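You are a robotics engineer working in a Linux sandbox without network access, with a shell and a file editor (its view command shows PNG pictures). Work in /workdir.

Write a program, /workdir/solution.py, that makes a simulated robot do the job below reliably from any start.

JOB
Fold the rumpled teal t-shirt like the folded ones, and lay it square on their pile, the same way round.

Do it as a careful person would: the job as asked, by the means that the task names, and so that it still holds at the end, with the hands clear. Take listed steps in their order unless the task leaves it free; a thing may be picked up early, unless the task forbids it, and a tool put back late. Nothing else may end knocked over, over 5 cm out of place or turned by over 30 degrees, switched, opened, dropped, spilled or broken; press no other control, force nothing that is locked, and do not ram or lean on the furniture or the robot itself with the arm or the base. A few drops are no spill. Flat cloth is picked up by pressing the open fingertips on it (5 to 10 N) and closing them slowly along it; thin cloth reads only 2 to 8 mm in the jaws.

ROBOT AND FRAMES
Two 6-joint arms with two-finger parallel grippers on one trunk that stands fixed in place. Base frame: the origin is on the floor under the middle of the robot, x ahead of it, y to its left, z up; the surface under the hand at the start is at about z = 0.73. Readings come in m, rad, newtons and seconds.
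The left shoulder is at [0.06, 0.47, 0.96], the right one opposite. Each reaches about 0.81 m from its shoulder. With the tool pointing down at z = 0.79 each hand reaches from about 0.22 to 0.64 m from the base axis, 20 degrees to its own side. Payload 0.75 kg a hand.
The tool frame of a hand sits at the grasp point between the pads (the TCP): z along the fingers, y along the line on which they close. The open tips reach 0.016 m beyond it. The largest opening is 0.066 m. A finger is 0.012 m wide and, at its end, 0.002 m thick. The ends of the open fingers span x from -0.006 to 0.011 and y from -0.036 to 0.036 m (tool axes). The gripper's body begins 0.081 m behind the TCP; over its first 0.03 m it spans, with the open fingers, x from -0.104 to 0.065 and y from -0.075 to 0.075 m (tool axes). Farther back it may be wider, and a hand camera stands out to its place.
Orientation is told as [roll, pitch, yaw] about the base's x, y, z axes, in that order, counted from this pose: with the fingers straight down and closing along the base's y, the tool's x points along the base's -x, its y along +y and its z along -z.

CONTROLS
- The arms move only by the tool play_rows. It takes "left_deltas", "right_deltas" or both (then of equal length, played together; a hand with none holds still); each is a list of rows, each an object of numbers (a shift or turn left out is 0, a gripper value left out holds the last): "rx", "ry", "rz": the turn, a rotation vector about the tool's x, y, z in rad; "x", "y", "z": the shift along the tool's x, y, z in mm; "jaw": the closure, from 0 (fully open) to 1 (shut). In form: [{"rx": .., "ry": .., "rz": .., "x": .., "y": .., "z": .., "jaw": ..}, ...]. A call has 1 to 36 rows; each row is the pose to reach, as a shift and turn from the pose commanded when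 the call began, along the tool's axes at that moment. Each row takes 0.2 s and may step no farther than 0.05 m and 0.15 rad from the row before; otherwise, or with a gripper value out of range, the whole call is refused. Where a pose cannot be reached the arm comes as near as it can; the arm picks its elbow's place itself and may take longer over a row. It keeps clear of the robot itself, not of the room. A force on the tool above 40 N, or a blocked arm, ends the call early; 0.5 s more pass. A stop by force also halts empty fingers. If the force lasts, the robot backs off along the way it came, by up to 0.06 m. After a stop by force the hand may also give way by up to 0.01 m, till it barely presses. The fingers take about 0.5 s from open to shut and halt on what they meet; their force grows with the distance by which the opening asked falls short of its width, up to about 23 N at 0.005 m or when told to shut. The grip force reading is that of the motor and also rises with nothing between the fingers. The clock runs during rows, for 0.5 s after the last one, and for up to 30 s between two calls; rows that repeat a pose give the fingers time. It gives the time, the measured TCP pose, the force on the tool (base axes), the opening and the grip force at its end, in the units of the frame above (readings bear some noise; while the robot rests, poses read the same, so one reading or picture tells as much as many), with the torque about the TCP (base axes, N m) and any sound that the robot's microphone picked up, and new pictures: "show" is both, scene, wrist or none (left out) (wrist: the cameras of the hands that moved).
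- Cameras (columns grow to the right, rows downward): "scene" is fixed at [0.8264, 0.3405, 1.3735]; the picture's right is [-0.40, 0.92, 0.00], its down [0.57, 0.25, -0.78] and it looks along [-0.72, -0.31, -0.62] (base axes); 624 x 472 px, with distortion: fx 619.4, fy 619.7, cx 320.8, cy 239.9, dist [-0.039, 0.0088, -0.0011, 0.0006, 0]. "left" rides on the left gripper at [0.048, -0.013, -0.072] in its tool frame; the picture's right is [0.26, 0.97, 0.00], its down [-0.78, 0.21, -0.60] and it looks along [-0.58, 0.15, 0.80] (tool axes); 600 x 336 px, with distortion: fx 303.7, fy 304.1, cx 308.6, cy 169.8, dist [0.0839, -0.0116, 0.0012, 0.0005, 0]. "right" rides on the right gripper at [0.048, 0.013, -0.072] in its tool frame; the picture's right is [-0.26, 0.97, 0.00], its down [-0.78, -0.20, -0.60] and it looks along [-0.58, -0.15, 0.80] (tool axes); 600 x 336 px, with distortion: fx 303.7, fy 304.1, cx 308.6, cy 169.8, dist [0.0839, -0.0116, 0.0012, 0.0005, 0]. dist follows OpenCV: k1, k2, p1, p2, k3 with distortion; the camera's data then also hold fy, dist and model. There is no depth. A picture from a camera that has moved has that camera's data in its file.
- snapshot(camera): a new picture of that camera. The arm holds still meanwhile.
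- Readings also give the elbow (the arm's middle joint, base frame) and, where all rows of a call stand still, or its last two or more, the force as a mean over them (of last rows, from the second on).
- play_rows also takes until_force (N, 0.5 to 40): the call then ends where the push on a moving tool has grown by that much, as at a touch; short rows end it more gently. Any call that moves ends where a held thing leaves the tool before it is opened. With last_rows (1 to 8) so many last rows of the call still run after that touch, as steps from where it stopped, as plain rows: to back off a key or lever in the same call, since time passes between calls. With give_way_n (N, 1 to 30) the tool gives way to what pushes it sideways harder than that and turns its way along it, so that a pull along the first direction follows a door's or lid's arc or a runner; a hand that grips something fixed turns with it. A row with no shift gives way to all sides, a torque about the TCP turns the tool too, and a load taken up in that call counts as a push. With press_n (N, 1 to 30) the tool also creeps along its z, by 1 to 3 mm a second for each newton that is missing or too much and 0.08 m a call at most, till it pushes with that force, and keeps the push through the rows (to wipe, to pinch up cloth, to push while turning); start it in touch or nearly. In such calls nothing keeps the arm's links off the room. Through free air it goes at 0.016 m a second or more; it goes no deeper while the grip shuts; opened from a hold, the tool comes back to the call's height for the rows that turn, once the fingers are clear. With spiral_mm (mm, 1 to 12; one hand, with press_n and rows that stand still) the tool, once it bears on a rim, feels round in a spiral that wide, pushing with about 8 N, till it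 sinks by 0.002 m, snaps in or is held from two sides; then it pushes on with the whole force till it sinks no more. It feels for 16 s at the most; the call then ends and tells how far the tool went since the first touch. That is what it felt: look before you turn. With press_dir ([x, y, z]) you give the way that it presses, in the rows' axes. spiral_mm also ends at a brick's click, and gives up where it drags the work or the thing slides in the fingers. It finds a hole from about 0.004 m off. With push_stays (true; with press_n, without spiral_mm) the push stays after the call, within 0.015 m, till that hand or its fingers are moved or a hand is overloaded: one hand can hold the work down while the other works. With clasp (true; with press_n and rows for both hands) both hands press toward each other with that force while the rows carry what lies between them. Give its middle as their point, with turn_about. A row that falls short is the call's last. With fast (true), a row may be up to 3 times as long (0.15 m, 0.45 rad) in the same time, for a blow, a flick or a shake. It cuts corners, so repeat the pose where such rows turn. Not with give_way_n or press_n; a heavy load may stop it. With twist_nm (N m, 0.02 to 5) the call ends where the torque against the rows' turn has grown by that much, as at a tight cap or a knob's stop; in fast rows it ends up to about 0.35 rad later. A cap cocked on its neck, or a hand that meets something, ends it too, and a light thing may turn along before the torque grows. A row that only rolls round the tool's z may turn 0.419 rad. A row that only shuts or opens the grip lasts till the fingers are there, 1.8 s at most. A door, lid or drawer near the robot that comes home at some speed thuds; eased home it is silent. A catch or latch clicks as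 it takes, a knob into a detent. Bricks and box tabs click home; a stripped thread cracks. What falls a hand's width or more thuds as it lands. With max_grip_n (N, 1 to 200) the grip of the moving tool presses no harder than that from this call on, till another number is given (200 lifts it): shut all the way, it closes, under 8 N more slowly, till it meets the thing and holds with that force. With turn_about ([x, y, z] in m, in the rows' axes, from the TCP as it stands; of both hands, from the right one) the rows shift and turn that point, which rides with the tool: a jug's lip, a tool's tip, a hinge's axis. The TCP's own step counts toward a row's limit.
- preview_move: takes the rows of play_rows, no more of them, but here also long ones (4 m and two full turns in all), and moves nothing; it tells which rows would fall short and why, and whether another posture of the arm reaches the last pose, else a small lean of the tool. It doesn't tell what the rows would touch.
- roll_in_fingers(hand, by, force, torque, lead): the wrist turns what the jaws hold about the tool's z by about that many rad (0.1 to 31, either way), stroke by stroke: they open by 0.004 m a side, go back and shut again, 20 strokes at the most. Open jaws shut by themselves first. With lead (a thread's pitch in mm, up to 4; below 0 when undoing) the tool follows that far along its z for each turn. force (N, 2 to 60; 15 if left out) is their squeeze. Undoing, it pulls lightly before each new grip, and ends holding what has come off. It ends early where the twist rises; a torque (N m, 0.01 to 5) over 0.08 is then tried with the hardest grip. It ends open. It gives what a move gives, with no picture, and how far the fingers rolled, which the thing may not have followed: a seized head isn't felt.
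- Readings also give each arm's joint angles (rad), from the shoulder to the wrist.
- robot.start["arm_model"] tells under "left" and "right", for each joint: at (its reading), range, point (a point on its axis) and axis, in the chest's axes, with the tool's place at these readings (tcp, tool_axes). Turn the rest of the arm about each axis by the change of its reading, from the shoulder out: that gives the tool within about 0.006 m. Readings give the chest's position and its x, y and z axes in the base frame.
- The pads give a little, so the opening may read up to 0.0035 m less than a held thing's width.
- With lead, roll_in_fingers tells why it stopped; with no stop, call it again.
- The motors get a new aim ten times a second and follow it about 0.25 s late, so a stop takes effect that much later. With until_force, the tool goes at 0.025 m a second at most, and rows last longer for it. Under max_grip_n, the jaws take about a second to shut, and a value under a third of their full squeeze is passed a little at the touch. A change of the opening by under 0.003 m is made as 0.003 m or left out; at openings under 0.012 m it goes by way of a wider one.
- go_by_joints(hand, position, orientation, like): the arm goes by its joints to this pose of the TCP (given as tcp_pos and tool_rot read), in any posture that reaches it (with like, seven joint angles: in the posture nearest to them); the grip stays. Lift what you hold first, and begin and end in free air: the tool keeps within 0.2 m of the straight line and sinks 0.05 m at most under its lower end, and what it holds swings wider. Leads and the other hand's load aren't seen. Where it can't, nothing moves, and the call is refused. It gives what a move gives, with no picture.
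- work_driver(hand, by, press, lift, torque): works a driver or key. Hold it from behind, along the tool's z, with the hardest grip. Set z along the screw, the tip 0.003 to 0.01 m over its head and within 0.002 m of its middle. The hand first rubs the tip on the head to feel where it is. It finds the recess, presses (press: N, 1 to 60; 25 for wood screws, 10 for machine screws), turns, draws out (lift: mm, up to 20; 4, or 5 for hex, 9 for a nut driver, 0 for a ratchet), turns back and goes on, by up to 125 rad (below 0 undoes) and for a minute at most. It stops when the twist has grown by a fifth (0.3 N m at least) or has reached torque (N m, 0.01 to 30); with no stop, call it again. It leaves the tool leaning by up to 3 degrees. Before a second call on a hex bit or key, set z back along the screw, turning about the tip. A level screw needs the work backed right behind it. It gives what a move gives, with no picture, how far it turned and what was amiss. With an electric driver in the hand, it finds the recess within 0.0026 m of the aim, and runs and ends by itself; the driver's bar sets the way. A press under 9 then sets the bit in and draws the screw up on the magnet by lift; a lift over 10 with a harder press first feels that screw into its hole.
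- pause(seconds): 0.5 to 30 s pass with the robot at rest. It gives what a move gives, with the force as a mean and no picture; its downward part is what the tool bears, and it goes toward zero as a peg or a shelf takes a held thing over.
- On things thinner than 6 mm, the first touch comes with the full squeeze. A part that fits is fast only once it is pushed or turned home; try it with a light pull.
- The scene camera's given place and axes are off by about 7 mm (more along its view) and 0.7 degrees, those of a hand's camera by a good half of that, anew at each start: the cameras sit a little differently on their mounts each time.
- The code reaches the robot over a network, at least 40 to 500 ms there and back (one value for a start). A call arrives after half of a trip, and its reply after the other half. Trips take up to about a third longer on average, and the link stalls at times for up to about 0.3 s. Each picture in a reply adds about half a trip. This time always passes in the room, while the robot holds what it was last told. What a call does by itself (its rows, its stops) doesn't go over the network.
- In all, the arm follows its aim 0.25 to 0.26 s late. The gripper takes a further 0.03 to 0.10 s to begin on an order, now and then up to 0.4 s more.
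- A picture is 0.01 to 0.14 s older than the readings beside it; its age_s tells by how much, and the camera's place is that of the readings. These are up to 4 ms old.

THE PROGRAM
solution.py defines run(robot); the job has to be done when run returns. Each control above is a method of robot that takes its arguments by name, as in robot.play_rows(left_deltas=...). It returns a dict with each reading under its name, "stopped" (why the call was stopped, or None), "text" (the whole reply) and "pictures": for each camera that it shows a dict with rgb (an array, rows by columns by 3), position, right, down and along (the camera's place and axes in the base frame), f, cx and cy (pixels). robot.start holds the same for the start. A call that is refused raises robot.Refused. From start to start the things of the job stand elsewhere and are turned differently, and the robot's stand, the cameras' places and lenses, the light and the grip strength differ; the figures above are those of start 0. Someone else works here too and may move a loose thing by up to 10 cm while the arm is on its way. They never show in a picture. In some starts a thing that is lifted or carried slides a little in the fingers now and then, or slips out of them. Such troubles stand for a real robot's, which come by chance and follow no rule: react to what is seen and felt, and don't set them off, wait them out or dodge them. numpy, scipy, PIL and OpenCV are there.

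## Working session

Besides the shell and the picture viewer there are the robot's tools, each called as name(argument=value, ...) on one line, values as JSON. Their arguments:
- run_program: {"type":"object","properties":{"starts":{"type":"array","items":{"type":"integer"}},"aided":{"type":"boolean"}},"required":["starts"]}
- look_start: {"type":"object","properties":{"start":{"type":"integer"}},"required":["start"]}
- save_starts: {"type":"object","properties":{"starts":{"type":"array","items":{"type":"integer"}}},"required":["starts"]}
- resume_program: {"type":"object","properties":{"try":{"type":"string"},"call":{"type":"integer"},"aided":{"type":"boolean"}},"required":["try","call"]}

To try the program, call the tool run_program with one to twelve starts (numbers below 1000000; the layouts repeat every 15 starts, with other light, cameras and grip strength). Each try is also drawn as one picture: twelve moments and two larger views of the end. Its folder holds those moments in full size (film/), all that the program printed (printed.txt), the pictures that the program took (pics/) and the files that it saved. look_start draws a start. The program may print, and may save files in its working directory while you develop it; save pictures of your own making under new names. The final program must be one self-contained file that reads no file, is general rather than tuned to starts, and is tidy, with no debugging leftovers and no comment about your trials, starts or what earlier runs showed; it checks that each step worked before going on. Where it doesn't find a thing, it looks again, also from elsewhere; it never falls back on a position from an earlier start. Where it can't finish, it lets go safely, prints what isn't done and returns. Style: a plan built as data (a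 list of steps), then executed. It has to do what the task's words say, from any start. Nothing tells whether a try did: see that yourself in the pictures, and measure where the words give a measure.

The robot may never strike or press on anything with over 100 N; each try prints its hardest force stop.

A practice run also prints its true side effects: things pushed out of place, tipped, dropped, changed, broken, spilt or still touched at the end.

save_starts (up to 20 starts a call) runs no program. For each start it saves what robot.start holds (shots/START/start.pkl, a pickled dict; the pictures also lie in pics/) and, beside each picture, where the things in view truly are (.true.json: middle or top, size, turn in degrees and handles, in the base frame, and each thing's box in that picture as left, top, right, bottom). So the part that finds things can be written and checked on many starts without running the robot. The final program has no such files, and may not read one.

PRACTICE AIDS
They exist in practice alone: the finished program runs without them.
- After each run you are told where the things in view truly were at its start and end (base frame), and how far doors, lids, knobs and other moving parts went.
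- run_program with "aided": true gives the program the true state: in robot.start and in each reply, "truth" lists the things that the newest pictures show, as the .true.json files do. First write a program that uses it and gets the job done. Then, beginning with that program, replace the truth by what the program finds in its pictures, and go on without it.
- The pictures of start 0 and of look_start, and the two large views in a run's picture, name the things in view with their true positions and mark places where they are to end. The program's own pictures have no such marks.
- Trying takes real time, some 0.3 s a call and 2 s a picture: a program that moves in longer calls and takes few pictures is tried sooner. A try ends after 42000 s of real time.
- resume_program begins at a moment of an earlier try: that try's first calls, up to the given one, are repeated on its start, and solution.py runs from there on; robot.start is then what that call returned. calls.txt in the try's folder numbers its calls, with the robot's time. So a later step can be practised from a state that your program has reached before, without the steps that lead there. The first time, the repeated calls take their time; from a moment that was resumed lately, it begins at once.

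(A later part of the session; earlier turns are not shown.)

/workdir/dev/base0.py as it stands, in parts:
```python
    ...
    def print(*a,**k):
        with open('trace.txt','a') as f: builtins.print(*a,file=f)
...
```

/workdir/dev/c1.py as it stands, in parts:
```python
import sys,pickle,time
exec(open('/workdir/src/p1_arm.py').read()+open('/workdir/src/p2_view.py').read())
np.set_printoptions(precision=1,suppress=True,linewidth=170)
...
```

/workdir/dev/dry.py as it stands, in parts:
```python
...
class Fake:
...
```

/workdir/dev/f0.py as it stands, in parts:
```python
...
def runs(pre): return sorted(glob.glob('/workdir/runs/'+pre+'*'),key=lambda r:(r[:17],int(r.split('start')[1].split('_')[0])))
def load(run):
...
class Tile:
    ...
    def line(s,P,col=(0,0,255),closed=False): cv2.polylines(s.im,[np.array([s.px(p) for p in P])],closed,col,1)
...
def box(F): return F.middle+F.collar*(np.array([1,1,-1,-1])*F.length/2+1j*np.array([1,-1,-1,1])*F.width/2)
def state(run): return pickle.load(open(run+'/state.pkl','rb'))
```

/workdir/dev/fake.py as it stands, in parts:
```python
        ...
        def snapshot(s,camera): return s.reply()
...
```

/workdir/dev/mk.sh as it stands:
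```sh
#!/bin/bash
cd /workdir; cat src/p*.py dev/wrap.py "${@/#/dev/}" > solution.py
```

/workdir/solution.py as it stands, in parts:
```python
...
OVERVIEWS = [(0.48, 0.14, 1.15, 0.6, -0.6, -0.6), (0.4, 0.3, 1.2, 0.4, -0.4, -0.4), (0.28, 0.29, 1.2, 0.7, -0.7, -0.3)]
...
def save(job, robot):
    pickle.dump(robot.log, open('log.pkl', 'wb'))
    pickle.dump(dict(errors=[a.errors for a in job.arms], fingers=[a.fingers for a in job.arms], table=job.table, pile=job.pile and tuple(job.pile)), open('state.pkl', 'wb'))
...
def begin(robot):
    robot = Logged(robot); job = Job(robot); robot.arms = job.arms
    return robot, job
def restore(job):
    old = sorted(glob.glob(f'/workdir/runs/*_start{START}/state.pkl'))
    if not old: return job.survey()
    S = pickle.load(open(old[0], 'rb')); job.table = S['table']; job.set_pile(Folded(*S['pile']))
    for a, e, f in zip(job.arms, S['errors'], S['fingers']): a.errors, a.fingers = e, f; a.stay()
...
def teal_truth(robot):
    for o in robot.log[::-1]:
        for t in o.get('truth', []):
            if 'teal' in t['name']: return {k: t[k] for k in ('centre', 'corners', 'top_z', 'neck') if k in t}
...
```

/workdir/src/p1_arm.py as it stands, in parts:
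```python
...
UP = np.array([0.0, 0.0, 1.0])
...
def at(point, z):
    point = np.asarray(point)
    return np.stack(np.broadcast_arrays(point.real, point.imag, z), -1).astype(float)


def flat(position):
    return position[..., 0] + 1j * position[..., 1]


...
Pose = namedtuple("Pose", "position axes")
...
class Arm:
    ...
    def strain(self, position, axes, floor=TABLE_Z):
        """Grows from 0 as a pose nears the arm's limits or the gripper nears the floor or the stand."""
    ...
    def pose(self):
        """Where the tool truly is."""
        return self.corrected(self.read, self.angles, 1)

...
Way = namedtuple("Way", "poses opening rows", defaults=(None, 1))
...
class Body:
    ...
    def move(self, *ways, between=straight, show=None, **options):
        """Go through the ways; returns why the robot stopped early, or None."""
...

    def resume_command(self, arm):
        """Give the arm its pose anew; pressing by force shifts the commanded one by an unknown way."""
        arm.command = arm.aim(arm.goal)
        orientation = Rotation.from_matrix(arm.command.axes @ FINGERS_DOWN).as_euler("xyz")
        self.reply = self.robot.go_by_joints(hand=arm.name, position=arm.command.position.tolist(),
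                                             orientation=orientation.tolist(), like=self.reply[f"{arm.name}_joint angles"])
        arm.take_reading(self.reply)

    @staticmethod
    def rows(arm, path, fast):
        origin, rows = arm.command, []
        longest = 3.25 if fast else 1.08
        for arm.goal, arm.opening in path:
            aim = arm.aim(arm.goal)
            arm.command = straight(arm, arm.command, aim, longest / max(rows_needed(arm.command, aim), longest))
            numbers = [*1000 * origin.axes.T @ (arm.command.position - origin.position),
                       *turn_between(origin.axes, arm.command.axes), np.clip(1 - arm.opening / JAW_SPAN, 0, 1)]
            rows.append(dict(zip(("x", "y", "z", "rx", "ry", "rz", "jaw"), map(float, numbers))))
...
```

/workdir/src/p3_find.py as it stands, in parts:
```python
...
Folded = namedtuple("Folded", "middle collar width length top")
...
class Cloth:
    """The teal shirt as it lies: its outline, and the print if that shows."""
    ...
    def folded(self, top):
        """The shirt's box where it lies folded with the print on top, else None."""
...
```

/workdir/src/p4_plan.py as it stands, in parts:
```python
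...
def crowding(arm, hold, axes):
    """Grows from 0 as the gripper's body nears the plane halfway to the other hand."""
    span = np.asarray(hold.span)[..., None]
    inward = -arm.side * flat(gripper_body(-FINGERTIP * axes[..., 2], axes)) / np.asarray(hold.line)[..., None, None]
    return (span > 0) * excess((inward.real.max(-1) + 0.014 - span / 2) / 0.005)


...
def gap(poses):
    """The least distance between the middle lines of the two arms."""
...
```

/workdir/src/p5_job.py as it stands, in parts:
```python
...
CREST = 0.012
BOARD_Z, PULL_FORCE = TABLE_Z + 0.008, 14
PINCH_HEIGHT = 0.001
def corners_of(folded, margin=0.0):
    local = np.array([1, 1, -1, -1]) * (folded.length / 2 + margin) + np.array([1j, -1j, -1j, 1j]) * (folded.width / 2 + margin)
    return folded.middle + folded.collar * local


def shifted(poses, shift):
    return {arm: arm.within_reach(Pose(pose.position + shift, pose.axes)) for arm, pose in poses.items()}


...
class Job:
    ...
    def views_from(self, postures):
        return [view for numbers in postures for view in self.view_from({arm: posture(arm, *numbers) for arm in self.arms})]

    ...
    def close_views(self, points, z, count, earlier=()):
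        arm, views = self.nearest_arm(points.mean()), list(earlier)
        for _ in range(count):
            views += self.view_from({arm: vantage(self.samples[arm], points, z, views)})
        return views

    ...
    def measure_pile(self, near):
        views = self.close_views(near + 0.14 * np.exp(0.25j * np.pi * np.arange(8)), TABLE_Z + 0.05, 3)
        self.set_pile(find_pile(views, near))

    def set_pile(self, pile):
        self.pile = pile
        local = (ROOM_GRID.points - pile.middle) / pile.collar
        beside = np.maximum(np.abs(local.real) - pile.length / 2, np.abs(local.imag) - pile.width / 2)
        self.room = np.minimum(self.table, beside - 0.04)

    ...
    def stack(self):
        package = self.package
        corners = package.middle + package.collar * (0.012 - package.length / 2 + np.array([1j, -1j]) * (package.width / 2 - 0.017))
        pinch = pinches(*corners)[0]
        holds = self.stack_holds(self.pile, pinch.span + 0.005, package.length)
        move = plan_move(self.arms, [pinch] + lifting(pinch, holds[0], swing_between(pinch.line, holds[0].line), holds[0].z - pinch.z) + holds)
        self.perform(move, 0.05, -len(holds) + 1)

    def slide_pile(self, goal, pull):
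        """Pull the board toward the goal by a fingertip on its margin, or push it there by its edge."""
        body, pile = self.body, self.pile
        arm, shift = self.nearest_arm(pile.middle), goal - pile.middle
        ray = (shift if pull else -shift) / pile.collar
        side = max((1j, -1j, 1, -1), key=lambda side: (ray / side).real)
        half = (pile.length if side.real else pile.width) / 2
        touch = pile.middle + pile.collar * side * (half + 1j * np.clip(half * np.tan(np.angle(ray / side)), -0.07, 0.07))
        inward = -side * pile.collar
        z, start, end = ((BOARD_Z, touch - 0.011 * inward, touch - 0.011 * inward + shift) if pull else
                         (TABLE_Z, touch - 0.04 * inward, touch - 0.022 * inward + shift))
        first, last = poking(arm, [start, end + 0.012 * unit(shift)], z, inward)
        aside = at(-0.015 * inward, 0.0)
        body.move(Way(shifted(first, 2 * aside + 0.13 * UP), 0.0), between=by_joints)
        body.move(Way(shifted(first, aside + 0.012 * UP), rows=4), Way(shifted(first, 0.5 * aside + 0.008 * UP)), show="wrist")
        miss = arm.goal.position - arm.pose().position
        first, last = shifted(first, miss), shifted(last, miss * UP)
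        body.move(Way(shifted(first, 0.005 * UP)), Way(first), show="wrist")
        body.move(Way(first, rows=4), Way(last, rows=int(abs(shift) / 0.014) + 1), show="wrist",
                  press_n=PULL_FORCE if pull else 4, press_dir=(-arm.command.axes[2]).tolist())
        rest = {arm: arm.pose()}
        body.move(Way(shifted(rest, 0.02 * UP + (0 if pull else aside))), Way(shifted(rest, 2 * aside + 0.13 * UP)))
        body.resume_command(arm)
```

```bash
cd /workdir; for s in 105 109 112 115 108; do echo $s; grep -E "pull|push|joints" runs/016_start$s/trace.txt | grep -v "n=[1-3][0-9] .*0.8[6-9]" | cut -c1-215 | sed 's/real=[0-9]* //; s/w=0.0//'; done; cat > /tmp/v.py <<'E'
import pickle,cv2,numpy as np
R=[]
for s,t in ((112,'pull'),(109,'push'),(115,'push'),(108,'push')):
    L=pickle.load(open(f'/workdir/runs/016_start{s}/log.pkl','rb'))
    P=[o['pictures']['right']['rgb'][:,:,::-1] for o in L if o.get('tag')==t and o.get('pictures')][:3]
    R.append(np.hstack([cv2.resize(p,(420,235)) for p in P]))
cv2.imwrite('/workdir/viz/a.png',np.vstack(R))
E
python /tmp/v.py
```

```text
105
[5] pull n=8 t=19.5 r:[ 0.653 -0.164  0.886] e=[-1.984 -2.368  0.683] F=[-16.4, -9.4, 0.0] 
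[6] pull n=5 t=21.1 r:[ 0.671 -0.179  0.764] e=[-3.955  4.897 -0.05 ] F=[-16.3, -9.1, 4.8]  right
[7] pull n=2 t=22.4 r:[ 0.68  -0.189  0.756] e=[-2.396  5.252  1.588] F=[-14.5, -6.8, 4.5]  right
[8] pull n=20 t=27.1 r:[ 0.472 -0.067  0.756] e=[31.491  3.302 -1.207] F=[15.5, 2.9, 17.8]  right
[9] pull n=4 t=28.7 r:[ 0.481 -0.044  0.885] e=[ -0.69   -2.122 -58.774] F=[8.4, 10.6, -5.2] 
[10] joints t=29.6 e=[ -3.59   -6.722 -33.674]
[16] push n=9 t=53.7 r:[ 0.473 -0.033  0.879] e=[-1.325 -6.137 -9.553] F=[-8.9, -12.5, 2.6] 
[17] push n=5 t=55.4 r:[ 0.489 -0.048  0.757] e=[-3.92  -1.448 -4.435] F=[-1.2, 0.4, 3.8]  right
[18] push n=2 t=56.5 r:[ 0.498 -0.052  0.753] e=[-4.225 -3.907 -4.996] F=[-9.8, -9.9, 8.0]  right
[19] push n=17 t=60.6 r:[ 0.67  -0.17   0.753] e=[-9.298  9.854 -4.992] F=[-18.0, -7.9, 8.1]  right
[20] push n=4 t=62.2 r:[ 0.639 -0.14   0.878] e=[ -6.601  -6.188 -39.676] F=[-1.3, -1.4, -6.0] 
[21] joints t=63.1 e=[ -5.801  -5.188 -36.976]
109
[5] pull n=6 t=20.3 r:[ 0.691 -0.272  0.886] e=[-5.498 -1.826 -1.39 ] F=[-15.6, -6.3, 1.4] 
[6] pull n=5 t=22.1 r:[ 0.707 -0.287  0.764] e=[-3.5    2.848 -1.562] F=[-17.8, -5.4, 4.3]  right
[7] pull n=2 t=23.6 r:[ 0.716 -0.295  0.758] e=[-3.285  5.16  -0.042] F=[-20.7, -6.2, 5.1]  right
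[8] pull n=20 t=28.6 r:[ 0.517 -0.162  0.758] e=[20.004 -0.287 -0.196] F=[12.1, 1.6, 13.3]  right
[9] pull n=4 t=30.4 r:[ 0.516 -0.143  0.887] e=[ -4.065   0.014 -41.911] F=[5.1, 2.5, -5.4] 
[10] joints t=31.4 e=[ -6.365  -3.786 -29.311]
[17] push n=5 t=55.8 r:[ 0.521 -0.147  0.757] e=[-3.706 -1.092 -3.998] F=[-2.1, -1.8, 3.8]  right
[18] push n=2 t=57.2 r:[ 0.53  -0.151  0.753] e=[-5.883 -2.714 -2.661] F=[-11.9, -8.4, 11.6]  right
[19] push n=18 t=61.9 r:[ 0.706 -0.281  0.753] e=[-22.52   22.657  -2.674] F=[17.6, 6.9, -2.1]  stopped:stopped in row 18 (right hand): the force on the tool passed its limit at 40 N (the readings are 
[20] push n=4 t=63.7 r:[ 0.663 -0.238  0.88 ] e=[ -4.438  -1.652 -15.527] F=[13.8, 6.4, -4.0]  stops so far:1, the hardest at 40 N
[21] joints t=64.8 e=[ -3.738  -1.852 -11.127]
112
[6] pull n=5 t=18.2 r:[ 0.689 -0.309  0.763] e=[-2.578  2.181 -2.204] F=[-19.7, -7.1, 3.7]  right
[7] pull n=2 t=19.3 r:[ 0.697 -0.316  0.758] e=[-2.427  4.415 -2.49 ] F=[-24.0, -8.1, 4.9]  right
[8] pull n=20 t=23.9 r:[ 0.497 -0.185  0.758] e=[ 74.903 -49.371  -7.512] F=[-10.0, -5.9, 2.8]  stopped:stopped in row 20 (right hand): the force on the tool passed its limit at 40 N (the readings are f
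[9] pull n=4 t=25.3 r:[ 0.55  -0.213  0.88 ] e=[  2.097  -2.873 -19.864] F=[-1.6, -1.0, -5.6]  stops so far:1, the hardest at 40 N
[10] joints t=26.1 e=[ -2.503  -3.273 -23.964]
[17] pull n=5 t=48.8 r:[ 0.652 -0.279  0.763] e=[-5.774  1.05  -8.193] F=[-18.6, -6.3, 6.5]  stops so far:1, the hardest at 40 N right
[18] pull n=2 t=49.8 r:[ 0.663 -0.286  0.763] e=[-5.013  0.313 -8.31 ] F=[-20.6, -8.5, 5.8]  stops so far:1, the hardest at 40 N right
[19] pull n=17 t=53.8 r:[ 0.496 -0.185  0.763] e=[ 33.985 -19.853 -16.757] F=[22.4, -4.3, 18.6]  stops so far:1, the hardest at 40 N right
[20] pull n=4 t=54.9 r:[ 0.509 -0.184  0.876] e=[  22.007  -21.588 -127.781] F=[0.2, 0.0, 1.5]  stopped:stopped in row 3 (right hand): the force on the tool passed its limit at 40 N (the readings are f
[21] joints t=55.7 e=[-0.282  0.094 -1.552]
[28] push n=5 t=80.2 r:[ 0.567 -0.214  0.755] e=[-5.056 -1.017 -4.297] F=[-6.8, -4.5, 3.5]  stops so far:2, the hardest at 40 N right
[29] push n=2 t=81.2 r:[ 0.577 -0.219  0.752] e=[-6.1   -1.58  -4.531] F=[-12.7, -8.5, 6.4]  stops so far:2, the hardest at 40 N right
[30] push n=12 t=84.2 r:[ 0.685 -0.3    0.752] e=[-8.414 11.886 -4.498] F=[-23.9, -4.6, 8.1]  stops so far:2, the hardest at 40 N right
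[31] push n=4 t=85.7 r:[ 0.656 -0.266  0.877] e=[ -6.378  -5.197 -36.726] F=[-3.1, -1.3, -5.9]  stops so far:2, the hardest at 40 N
[32] joints t=86.5 e=[ -6.778  -4.897 -36.226]
115
[6] pull n=5 t=20.8 r:[ 0.481 -0.302  0.765] e=[2.827 4.76  8.028] F=[2.0, 2.9, 3.1]  right
[7] pull n=2 t=22.1 r:[ 0.477 -0.315  0.749] e=[3.408 5.769 8.597] F=[0.9, 2.8, 3.4]  right
[8] pull n=20 t=27.0 r:[ 0.493 -0.078  0.749] e=[13.744 -5.11   8.192] F=[-10.0, -20.6, 14.9]  right
[9] pull n=4 t=28.7 r:[ 0.508 -0.054  0.887] e=[ -0.176  -1.547 -28.896] F=[-5.4, -9.6, -2.7] 
[10] joints t=29.7 e=[ -2.576  -2.447 -28.896]
[17] push n=5 t=52.6 r:[ 0.508 -0.05   0.757] e=[-4.384  6.43  36.687] F=[2.2, 7.0, 2.6]  right hand out of reach, approached as far as the arm can:row 3 (row 3: joint 2 at its end (1 is at the shoulde
[18] push n=2 t=53.9 r:[ 0.507 -0.058  0.749] e=[-1.147 -2.325  0.912] F=[3.9, 6.5, 1.3]  right
[19] push n=20 t=55.2 r:[ 0.483 -0.298  0.749] e=[ 19.181 234.673   2.568] F=[6.4, 16.2, 4.6]  right hand out of reach, approached as far as the arm can:row 2 (row 2: joint 2 at its end (1 is at the sh
[20] push n=4 t=56.4 r:[ 0.504 -0.038  0.878] e=[   1.779  -19.951 -129.536] F=[6.6, 15.5, 5.7]  right hand out of reach, approached as far as the arm can:row 1 (row 1: joint 2 at its end (1 is at the 
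[21] joints t=57.4 e=[-0.437  0.249  0.144]
108
[5] pull n=4 t=17.6 r:[ 0.399 -0.389  0.884] e=[1.004 2.592 7.711] F=[1.8, 2.8, 3.6] 
[6] pull n=5 t=19.2 r:[ 0.399 -0.411  0.762] e=[4.322 5.167 4.977] F=[1.5, 1.8, 4.0]  right
[7] pull n=2 t=20.2 r:[ 0.395 -0.424  0.749] e=[4.95  5.235 5.398] F=[2.2, 1.9, 6.4]  right
[8] pull n=20 t=24.9 r:[ 0.395 -0.187  0.749] e=[10.63  -5.859  4.817] F=[-8.5, -14.7, 14.9]  right
[9] pull n=4 t=26.3 r:[ 0.405 -0.163  0.884] e=[ -1.197  -3.994 -25.436] F=[-0.2, -1.5, -6.5] 
[10] joints t=27.1 e=[ -2.997  -4.894 -22.936]
[17] push n=5 t=52.8 r:[ 0.396 -0.163  0.755] e=[-1.833  0.336 -3.572] F=[2.6, 3.8, 1.7]  right
[18] push n=2 t=53.8 r:[ 0.397 -0.171  0.751] e=[-3.621  2.624 -3.492] F=[8.2, 11.7, 9.4]  right
[19] push n=19 t=58.2 r:[ 0.397 -0.405  0.751] e=[-1.289 14.401 -3.034] F=[5.4, 16.2, 8.2]  right
[20] push n=4 t=59.6 r:[ 0.397 -0.361  0.877] e=[ -5.801  -3.445 -17.421] F=[0.4, -0.4, -6.2] 
[21] joints t=60.4 e=[ -6.101  -3.645 -16.321]
```

View /workdir/viz/a.png

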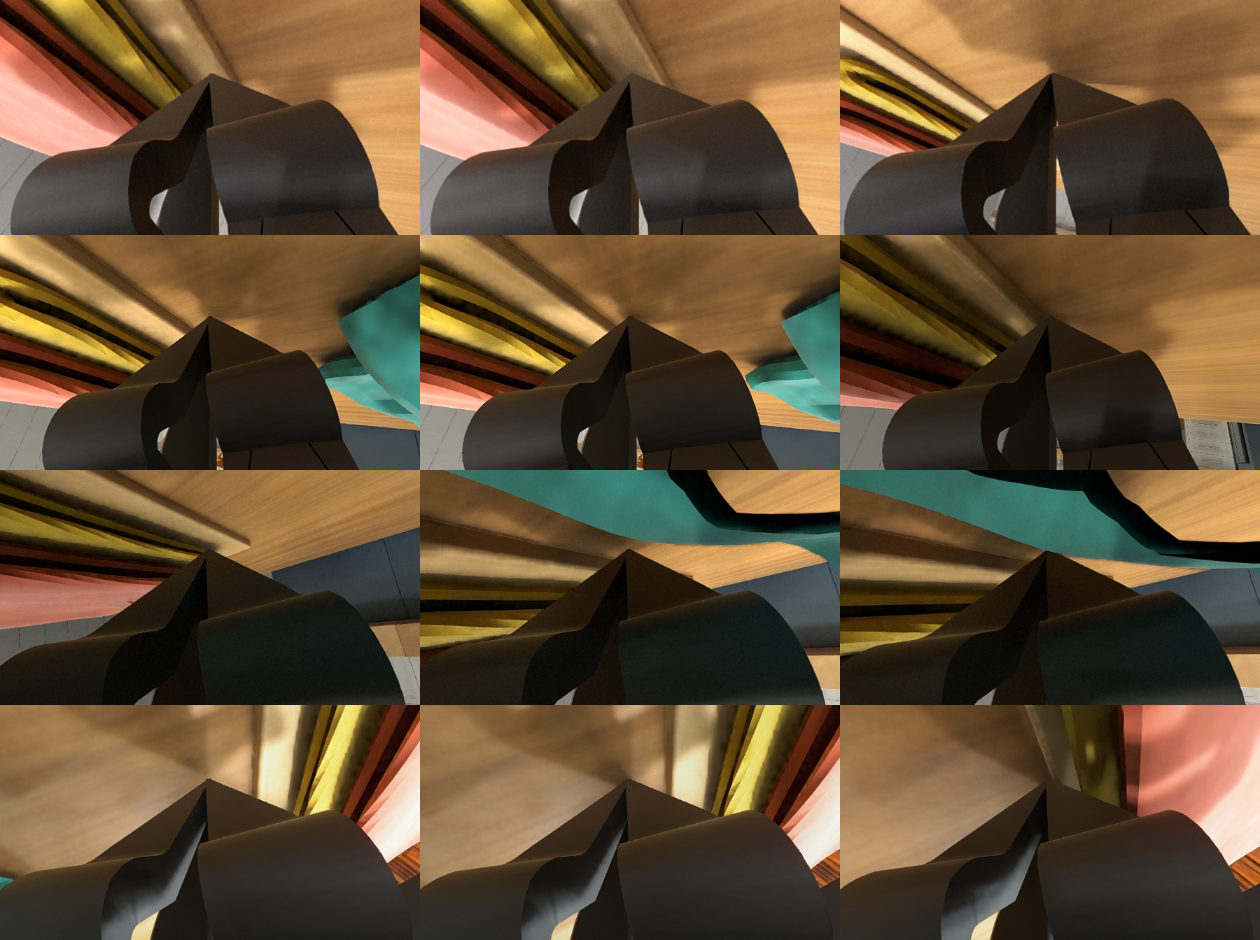

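```bash
cd /workdir; for s in 105 108 112; do echo $s; grep -E "^\[(1|2|3|4|1[0-5]|2[1-7])\]" runs/016_start$s/trace.txt | sed 's/real=[0-9]* //; s/w=0.0[0-9]*//g; s/l:.*r:/r:/' | cut -c1-130; done;  python - <<'E'
import pickle
L=pickle.load(open('runs/016_start105/log.pkl','rb'))
print([k for k in L[10] if 'left' not in k]); print(L[10]['text'][-600:])
E
```

```text
105
[1]  n=9 t=2.4 r:[ 0.4 -0.3  1.2] e=[ 7.554 -1.021 -6.708] F=[15.3, 3.3, 8.8]  right
[2]  n=12 t=5.7 r:[ 0.627 -0.232  1.096] e=[-0.437 -3.149  6.423] F=[2.3, -0.4, 4.7]  right
[3]  n=10 t=8.6 r:[ 0.688 -0.47   1.078] e=[-1.232 -0.622 -4.717] F=[-18.4, 5.2, -4.6]  right
[4]  n=36 t=16.7 r:[ 0.576 -0.331  0.994] e=[  1.055  -0.068 -16.852] F=[14.9, 8.5, 0.5]  right
[10] joints t=29.6 e=[ -3.59   -6.722 -33.674]
[11] look n=21 t=34.5 r:[ 0.48 -0.14  1.15] e=[  7.868   3.388 -28.919] F=[-0.7, 0.9, -6.6]  right left
[12] look n=6 t=36.6 r:[ 0.4 -0.3  1.2] e=[  8.654   2.179 -13.008] F=[15.4, 3.7, 8.0]  right left
[13] look n=10 t=39.6 r:[ 0.488 -0.13   1.089] e=[ 0.397 -2.186 -2.563] F=[2.8, 0.4, 5.1]  right
[14] look n=11 t=42.7 r:[ 0.617 -0.324  1.052] e=[ -1.577  -0.684 -10.226] F=[-15.0, -0.3, -3.9]  right
[15] look n=35 t=50.5 r:[ 0.411 -0.225  0.994] e=[ -0.124  -0.039 -16.515] F=[8.3, 11.2, 0.0]  right
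[21] joints t=63.1 e=[ -5.801  -5.188 -36.976]
[22] look n=20 t=67.8 r:[ 0.627 -0.232  1.096] e=[  4.507   2.747 -29.732] F=[17.9, 6.3, 3.0]  right
[23] look n=10 t=70.7 r:[ 0.687 -0.471  1.078] e=[  0.583  -0.116 -12.059] F=[-19.0, 5.4, -3.9]  right
[24] look n=36 t=78.7 r:[ 0.575 -0.332  0.994] e=[  0.09   -0.694 -23.868] F=[15.4, 7.6, -0.8]  right
108
[1]  n=9 t=2.4 r:[ 0.4 -0.3  1.2] e=[-2.027 -1.814  2.791] F=[-14.4, -1.4, -12.0]  right
[2]  n=14 t=5.9 r:[ 0.402 -0.591  1.152] e=[ 2.104 -6.637 -9.369] F=[8.8, -8.7, 3.6]  right
[3]  n=10 t=8.7 r:[ 0.323 -0.702  0.994] e=[ 1.267  0.355 -9.94 ] F=[4.7, -10.4, -2.3]  right
[4]  n=32 t=15.8 r:[ 0.305 -0.365  1.021] e=[-2.086 -1.031  1.382] F=[-7.9, -6.2, -3.1]  right
[10] joints t=27.1 e=[ -2.997  -4.894 -22.936]
[11] look n=13 t=30.3 r:[ 0.48 -0.14  1.15] e=[  6.34    2.083 -31.313] F=[1.7, 1.5, -5.1]  right left
[12] look n=6 t=32.4 r:[ 0.4 -0.3  1.2] e=[  7.773   2.286 -14.209] F=[16.3, 2.9, 9.0]  right left
[13] look n=14 t=36.0 r:[ 0.402 -0.369  1.153] e=[ 3.899 -0.121 -9.894] F=[10.3, -1.2, 4.9]  right
[14] look n=32 t=43.1 r:[ 0.237 -0.353  0.986] e=[-0.544 -0.235  0.629] F=[-0.5, 0.4, 5.2]  right
[15] look n=21 t=48.1 r:[ 0.302 -0.12   1.049] e=[-0.731 -3.966 -5.553] F=[-3.2, -10.4, -2.3]  right
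[21] joints t=60.4 e=[ -6.101  -3.645 -16.321]
[22] look n=9 t=62.9 r:[ 0.555 -0.473  1.072] e=[-0.988  1.968 -6.487] F=[-18.5, -4.5, -7.4]  right
[23] look n=10 t=65.6 r:[ 0.257 -0.535  1.139] e=[ 1.031  1.213 -3.312] F=[5.9, 2.9, 6.1]  right
[24] look n=13 t=69.1 r:[ 0.3   -0.371  1.021] e=[-2.024 -1.433 -3.058] F=[-7.8, -5.4, -2.8]  right
112
[1]  n=8 t=2.2 r:[ 0.4 -0.3  1.2] e=[-0.467 -4.371 -1.266] F=[-13.6, -0.5, -12.5]  right
[2]  n=12 t=5.4 r:[ 0.568 -0.367  1.145] e=[  5.417   0.355 -13.498] F=[14.9, 1.1, 6.1]  right
[3]  n=11 t=8.3 r:[ 0.696 -0.589  1.093] e=[-1.081 -3.505 -7.108] F=[-18.2, 9.1, -5.2]  right
[4]  n=16 t=12.3 r:[ 0.564 -0.209  1.042] e=[  2.144   0.316 -16.179] F=[15.3, 9.1, 3.3]  right
[10] joints t=26.1 e=[ -2.503  -3.273 -23.964]
[11] look n=19 t=30.6 r:1, the hardest at 40 N right left
[12] look n=6 t=32.5 r:1, the hardest at 40 N right left
[13] look n=14 t=36.2 r:[ 0.619 -0.282  1.163] e=[-0.583  0.814 -9.094] F=[-16.3, -5.0, -9.6]  stops so far:1, the hardest at 40 N
[14] look n=10 t=39.0 r:[ 0.66  -0.563  1.093] e=[-3.391  1.938  0.003] F=[3.4, -1.6, 5.1]  stops so far:1, the hardest at 40 N ri
[15] look n=16 t=42.9 r:[ 0.529 -0.182  1.043] e=[  3.026   0.927 -23.243] F=[13.1, 10.5, 3.0]  stops so far:1, the hardest at 40 
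[21] joints t=55.7 e=[-0.282  0.094 -1.552]
[22] look n=20 t=60.3 r:2, the hardest at 40 N right left
[23] look n=6 t=62.3 r:2, the hardest at 40 N right left
[24] look n=6 t=64.4 r:[ 0.516 -0.431  1.106] e=[-3.411  2.81  -5.567] F=[-18.2, 3.1, -7.1]  stops so far:2, the hardest at 40 N r
[25] look n=15 t=68.2 r:[ 0.53  -0.149  1.134] e=[  4.27    2.108 -25.302] F=[16.1, 12.2, 8.7]  stops so far:2, the hardest at 40 
[26] look n=13 t=71.5 r:[ 0.678 -0.519  1.047] e=[ -3.715   0.649 -13.429] F=[-18.3, 6.9, -2.9]  stops so far:2, the hardest at 40
[27] push n=30 t=78.6 r:[ 0.552 -0.198  0.877] e=[ -2.306  -2.219 -18.4  ] F=[10.3, 7.9, -1.4]  stops so far:2, the hardest at 40 
['stopped', 'text', 'time_s', 'right_tcp_pos', 'right_tool_rot', 'right_ft_force', 'right_moment', 'right_gripper_width', 'right_grasp_force', 'right_joint angles', 'right_elbow', 'chest position', 'chest axes', 'truth', 'pictures', 'tag']
.1]
left_moment: [0.01, 0.01, 0.03]
left_gripper_width: 0.0661
left_grasp_force: 0.0
left_joint angles: [0.543, -0.012, 0.0, 1.532, -0.002, 1.627, 0.539]
left_elbow: [0.1078, 0.4412, 1.2613]
right_tcp_pos: [0.4765, -0.0443, 0.8543]
right_tool_rot: [-0.413, -0.557, 0.92]
right_ft_force: [0.3, -1.7, -7.0]
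right_moment: [0.22, -0.11, 0.22]
right_gripper_width: 0.0
right_grasp_force: 23.6
right_joint angles: [0.934, 0.674, 0.0, 1.414, -0.747, 0.646, 0.651]
right_elbow: [0.1991, -0.2822, 1.157]
chest position: [-0.0001, 0.0001, 0.9601]
chest axes: [[1.0, 0.0, 0.0], [0.0, 1.0, 0.0], [0.0, 0.0, 1.0]]
```

```bash
cd /workdir; cat > /tmp/h.py <<'E'
exec(open('/workdir/dev/f0.py').read())
sys.path.insert(0,'/workdir/dev'); from dry import Fake
r='/workdir/runs/013_start113'
log,arms,views=load(r); S=state(r); V=views(10,11,12)
f=Fake(globals(),log[12]); job=Job(f); job.table=S['table']; P=Folded(*S['pile'])
job.cloth=Cloth(V,0.745); job.package=job.cloth.folded(0.76); print(job.package)
def perform(m,*a):
    print(m.cost)
    for h,p in zip(m.holds,m.poses):
        print(np.round(h[:2],3),'gap %.3f'%gap(p),*['%s st %.1f cr %.1f z%s'%(a.name,a.strain(*q),crowding(a,h,q.axes[None])[0],q.axes[:,2].round(2)) for a,q in p.items()])
job.perform=perform
for d in (0.05j,0.1j):
    job.set_pile(P._replace(middle=P.middle+d)); job.stack()
E
python /tmp/h.py
```

```text
Folded(middle=np.complex128(0.48939689952280935+0.006342415025413321j), collar=np.complex128(0.9510565162951535-0.30901699437494745j), width=np.float64(0.2378763904435229), length=np.float64(0.23090428513725436), top=0.76)
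0.9189138144941247
[0.391+0.038j 0.73 +0.j   ] gap 0.215 left st 0.0 cr 0.0 z[-0.17 -0.54 -0.83] right st 0.0 cr 0.0 z[ 0.05  0.14 -0.99]
[0.391+0.038j 1.038+0.j   ] gap 0.215 left st 0.0 cr 0.0 z[-0.17 -0.54 -0.83] right st 0.0 cr 0.0 z[-0.1   0.19 -0.98]
[0.423-0.059j 1.038+0.j   ] gap 0.217 left st 0.0 cr 0.0 z[ 0.09 -0.61 -0.79] right st 0.0 cr 0.0 z[ 0.18  0.12 -0.98]
[0.455-0.157j 1.038+0.j   ] gap 0.219 left st 0.0 cr 0.0 z[ 0.21 -0.63 -0.74] right st 0.0 cr 0.0 z[ 0.31  0.12 -0.94]
[0.487-0.255j 1.038+0.j   ] gap 0.221 left st 0.0 cr 0.0 z[ 0.73 -0.59 -0.35] right st 0.0 cr 0.0 z[ 0.43  0.15 -0.89]
[0.472-0.256j 0.998+0.j   ] gap 0.221 left st 0.0 cr 0.0 z[ 0.65 -0.59 -0.48] right st 0.0 cr 0.0 z[ 0.43  0.15 -0.89]
[0.297-0.262j 0.833+0.j   ] gap 0.221 left st 0.0 cr 0.0 z[ 0.23 -0.57 -0.79] right st 0.0 cr 0.0 z[ 0.14  0.15 -0.98]
[0.267-0.263j 0.808+0.j   ] gap 0.220 left st 0.0 cr 0.0 z[-0.04 -0.58 -0.82] right st 0.0 cr 0.0 z[-0.01  0.15 -0.99]
0.5313467969501252
[0.391+0.038j 0.73 +0.j   ] gap 0.211 left st 0.0 cr 0.0 z[-0.09 -0.28 -0.96] right st 0.0 cr 0.0 z[ 0.05  0.14 -0.99]
[0.391+0.038j 1.038+0.j   ] gap 0.211 left st 0.0 cr 0.0 z[-0.09 -0.28 -0.96] right st 0.0 cr 0.0 z[-0.1   0.19 -0.98]
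[0.423-0.043j 1.038+0.j   ] gap 0.213 left st 0.0 cr 0.0 z[ 0.09 -0.32 -0.94] right st 0.0 cr 0.0 z[ 0.18  0.12 -0.98]
[0.455-0.124j 1.038+0.j   ] gap 0.215 left st 0.0 cr 0.0 z[ 0.49 -0.37 -0.79] right st 0.0 cr 0.0 z[ 0.31  0.12 -0.94]
[0.487-0.205j 1.038+0.j   ] gap 0.217 left st 0.0 cr 0.0 z[ 0.89 -0.3  -0.36] right st 0.0 cr 0.0 z[ 0.43  0.15 -0.89]
[0.472-0.206j 0.998+0.j   ] gap 0.216 left st 0.0 cr 0.0 z[ 0.82 -0.3  -0.49] right st 0.0 cr 0.0 z[ 0.43  0.15 -0.89]
[0.297-0.212j 0.833+0.j   ] gap 0.217 left st 0.0 cr 0.0 z[ 0.4  -0.31 -0.86] right st 0.0 cr 0.0 z[ 0.14  0.15 -0.98]
[0.267-0.213j 0.808+0.j   ] gap 0.216 left st 0.0 cr 0.0 z[ 0.16 -0.29 -0.94] right st 0.0 cr 0.0 z[-0.01  0.15 -0.99]
```

```bash
cd /workdir; python - <<'E'
p='src/p1_arm.py'; s=open(p).read()
a=s.index('    def resume_command'); b=s.index('    @staticmethod\n    def rows(')
s=s[:a]+s[b:]
open(p,'w').write(s)
p='src/p5_job.py'; s=open(p).read()
s=s.replace('''        body.move(Way(shifted(rest, 0.02 * UP + (0 if pull else aside))), Way(shifted(rest, 2 * aside + 0.13 * UP)))
        body.resume_command(arm)
''','''        body.move(Way(shifted(rest, 0.06 * UP + (0 if pull else aside))), Way(shifted(rest, 3 * aside + 0.22 * UP)),
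                  Way(shifted(rest, 3 * aside + 0.17 * UP), rows=2))
        arm.command = Pose(at(flat(arm.command.position), arm.read.position[2] - 0.004), arm.command.axes)
        arm.goal = arm.pose()
''').replace("TABLE_Z + 0.008, 14","TABLE_Z + 0.008, 9")
open(p,'w').write(s)
E
cat > dev/x6.py <<'E'
def snap(robot, *cams):
    for c in cams:
        o = robot.r.snapshot(camera=c); robot.log.append(dict(robot.log[-1], pictures=o['pictures'], tag=robot.tag + ' snap'))
def run(robot):
    robot, job = begin(robot)
    try:
        restore(job); robot.tag = 'look'; V = job.views_from(OVERVIEWS)
        job.cloth = Cloth(V, 0.75); job.package = job.cloth.folded(0.76); print(np.round(job.package, 3))
        robot.tag = 'pull'; job.slide_pile(job.pile.middle + 0.05j, True); robot.tag = 'pile'
        job.measure_pile(job.pile.middle + 0.05j); print(np.round(job.pile, 3))
        robot.tag = 'stack'; job.stack()
        robot.tag = 'final'; job.views_from(OVERVIEWS[:1]); V = job.close_views(corners_of(job.pile, 0.03), job.pile.top + 0.02, 3); print(teal_truth(robot))
        print(np.round(Cloth(V, job.pile.top + 0.018).folded(0), 3))
    except Exception: print(traceback.format_exc()[-600:])
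    finally: save(job, robot)
E
dev/mk.sh x6.py; python -c "exec(open('solution.py').read())"
```

```text
(no output)
```

resume_program(try="013_start113", call=52, aided=true)

```text
start 113: the program ran to its end; ended at 287 s after 21 calls; force stops 0; side effects: pile board was pushed out of place; picture: runs/017_start113/film.png
truly, at the start (base frame, m): small teal t-shirt middle [0.351, 0.192, 0.762], its own corners (two of the hem, then the upper outer ends) [[0.275, 0.168, 0.731], [0.343, 0.194, 0.731], [0.422, 0.108, 0.731], [0.279, 0.253, 0.731]], the middle of its top edge [0.437, 0.19, 0.735], 21% lying open; folded orange t-shirt middle [0.37, -0.31, 0.769], turned -89.0 degrees; folded yellow t-shirt middle [0.38, -0.305, 0.748], turned -91.0 degrees; linen board middle [0.375, -0.305, 0.734], turned -90.0 degrees
truly, at the end (base frame, m): small teal t-shirt middle [0.358, -0.25, 0.788], its own corners (two of the hem, then the upper outer ends) [[0.436, -0.151, 0.765], [0.431, -0.352, 0.772], [0.39, -0.324, 0.796], [0.373, -0.148, 0.783]], the middle of its top edge [0.484, -0.267, 0.791], 36% lying open; folded orange t-shirt middle [0.376, -0.251, 0.769], turned -91.0 degrees; folded yellow t-shirt middle [0.386, -0.25, 0.748], turned -94.0 degrees; linen board middle [0.382, -0.246, 0.734], turned -93.0 degrees
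[0.489+0.008j 0.948-0.317j 0.235+0.j    0.228+0.j    0.76 +0.j   ]
[0.377-0.25j  1.   -0.017j 0.175+0.j    0.216+0.j    0.779+0.j   ]
{'centre': [0.358, -0.25, 0.788], 'corners': [[0.246, -0.362, 0.781], [0.466, -0.344, 0.779], [0.454, -0.136, 0.759], [0.26, -0.14, 0.786]], 'top_z': 0.82, 'neck': [0.484, -0.267, 0.791]}
[0.374-0.254j 1.   -0.017j 0.218+0.j    0.224+0.j    0.   +0.j   ]
```

```bash
cd /workdir; grep stack runs/017*/trace.txt | cut -c1-250; cat > /tmp/v.py <<'E'
exec(open('/workdir/dev/f0.py').read())
r=runs('017')[0]; log,arms,views=load(r); idx=[i for i,o in enumerate(log) if o.get('tag')=='final']
V=views(*idx[1:]); P=Folded(*state(r)['pile'])
t=Tile(V,P.middle,0.2,0.805,600); t.line(box(P),(255,0,0),True)
ims=[cv2.resize(v.rgb[:,:,::-1],(536,300)) for v in views(*idx)][:4]
cv2.imwrite('/workdir/viz/a.png',np.hstack([t.im,np.vstack(ims[:2]),np.vstack(ims[2:])]))
E
python /tmp/v.py
```

```text
[12] stack n=27 t=251.0 real=166 l:[0.427 0.144 0.889] e=[-2.713 -7.082  2.594] F=[-6.5, 3.9, 2.2] w=0.0511 r:[ 0.36  -0.058  0.888] e=[-0.285  1.292  2.826] F=[-8.3, -10.5, 0.4] w=0.0511
[13] stack n=4 t=252.7 real=171 l:[0.427 0.144 0.784] e=[ -0.837 -11.652   7.988] F=[2.1, -1.5, 3.6] w=0.0511 r:[ 0.36  -0.058  0.783] e=[7.051 8.805 6.758] F=[1.4, 3.5, 3.4] w=0.0511 right left
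[14] stack n=4 t=256.0 real=226 l:[0.428 0.156 0.741] e=[ -1.511 -13.177   9.006] F=[-4.2, 2.2, 8.5] w=0.0043 r:[ 0.353 -0.067  0.741] e=[8.524 9.002 8.719] F=[-0.3, -0.2, 6.8] w=0.0047
[15] stack n=18 t=260.5 real=311 l:[ 0.485 -0.139  1.04 ] e=[-2.305 -5.407 -2.266] F=[-8.9, 20.2, -0.6] w=0.0043 r:[ 0.486 -0.358  1.048] e=[ 1.985  6.393 -6.863] F=[13.4, 4.4, 3.6] w=0.0047
[16] stack n=10 t=263.4 real=368 l:[ 0.276 -0.136  0.817] e=[ 2.312 -7.212  4.504] F=[-3.5, 8.8, 2.6] w=0.004 r:[ 0.273 -0.354  0.82 ] e=[7.545 8.656 6.982] F=[1.2, 1.8, 2.2] w=0.0047
[17] stack n=6 t=266.9 real=437 l:[ 0.261 -0.136  0.957] e=[ -2.303  -5.164 -27.897] F=[-0.2, -0.1, -5.5] w=0.0299 r:[ 0.258 -0.354  0.96 ] e=[-2.38   4.732 -6.472] F=[0.3, 0.9, -6.7] w=0.0295
```

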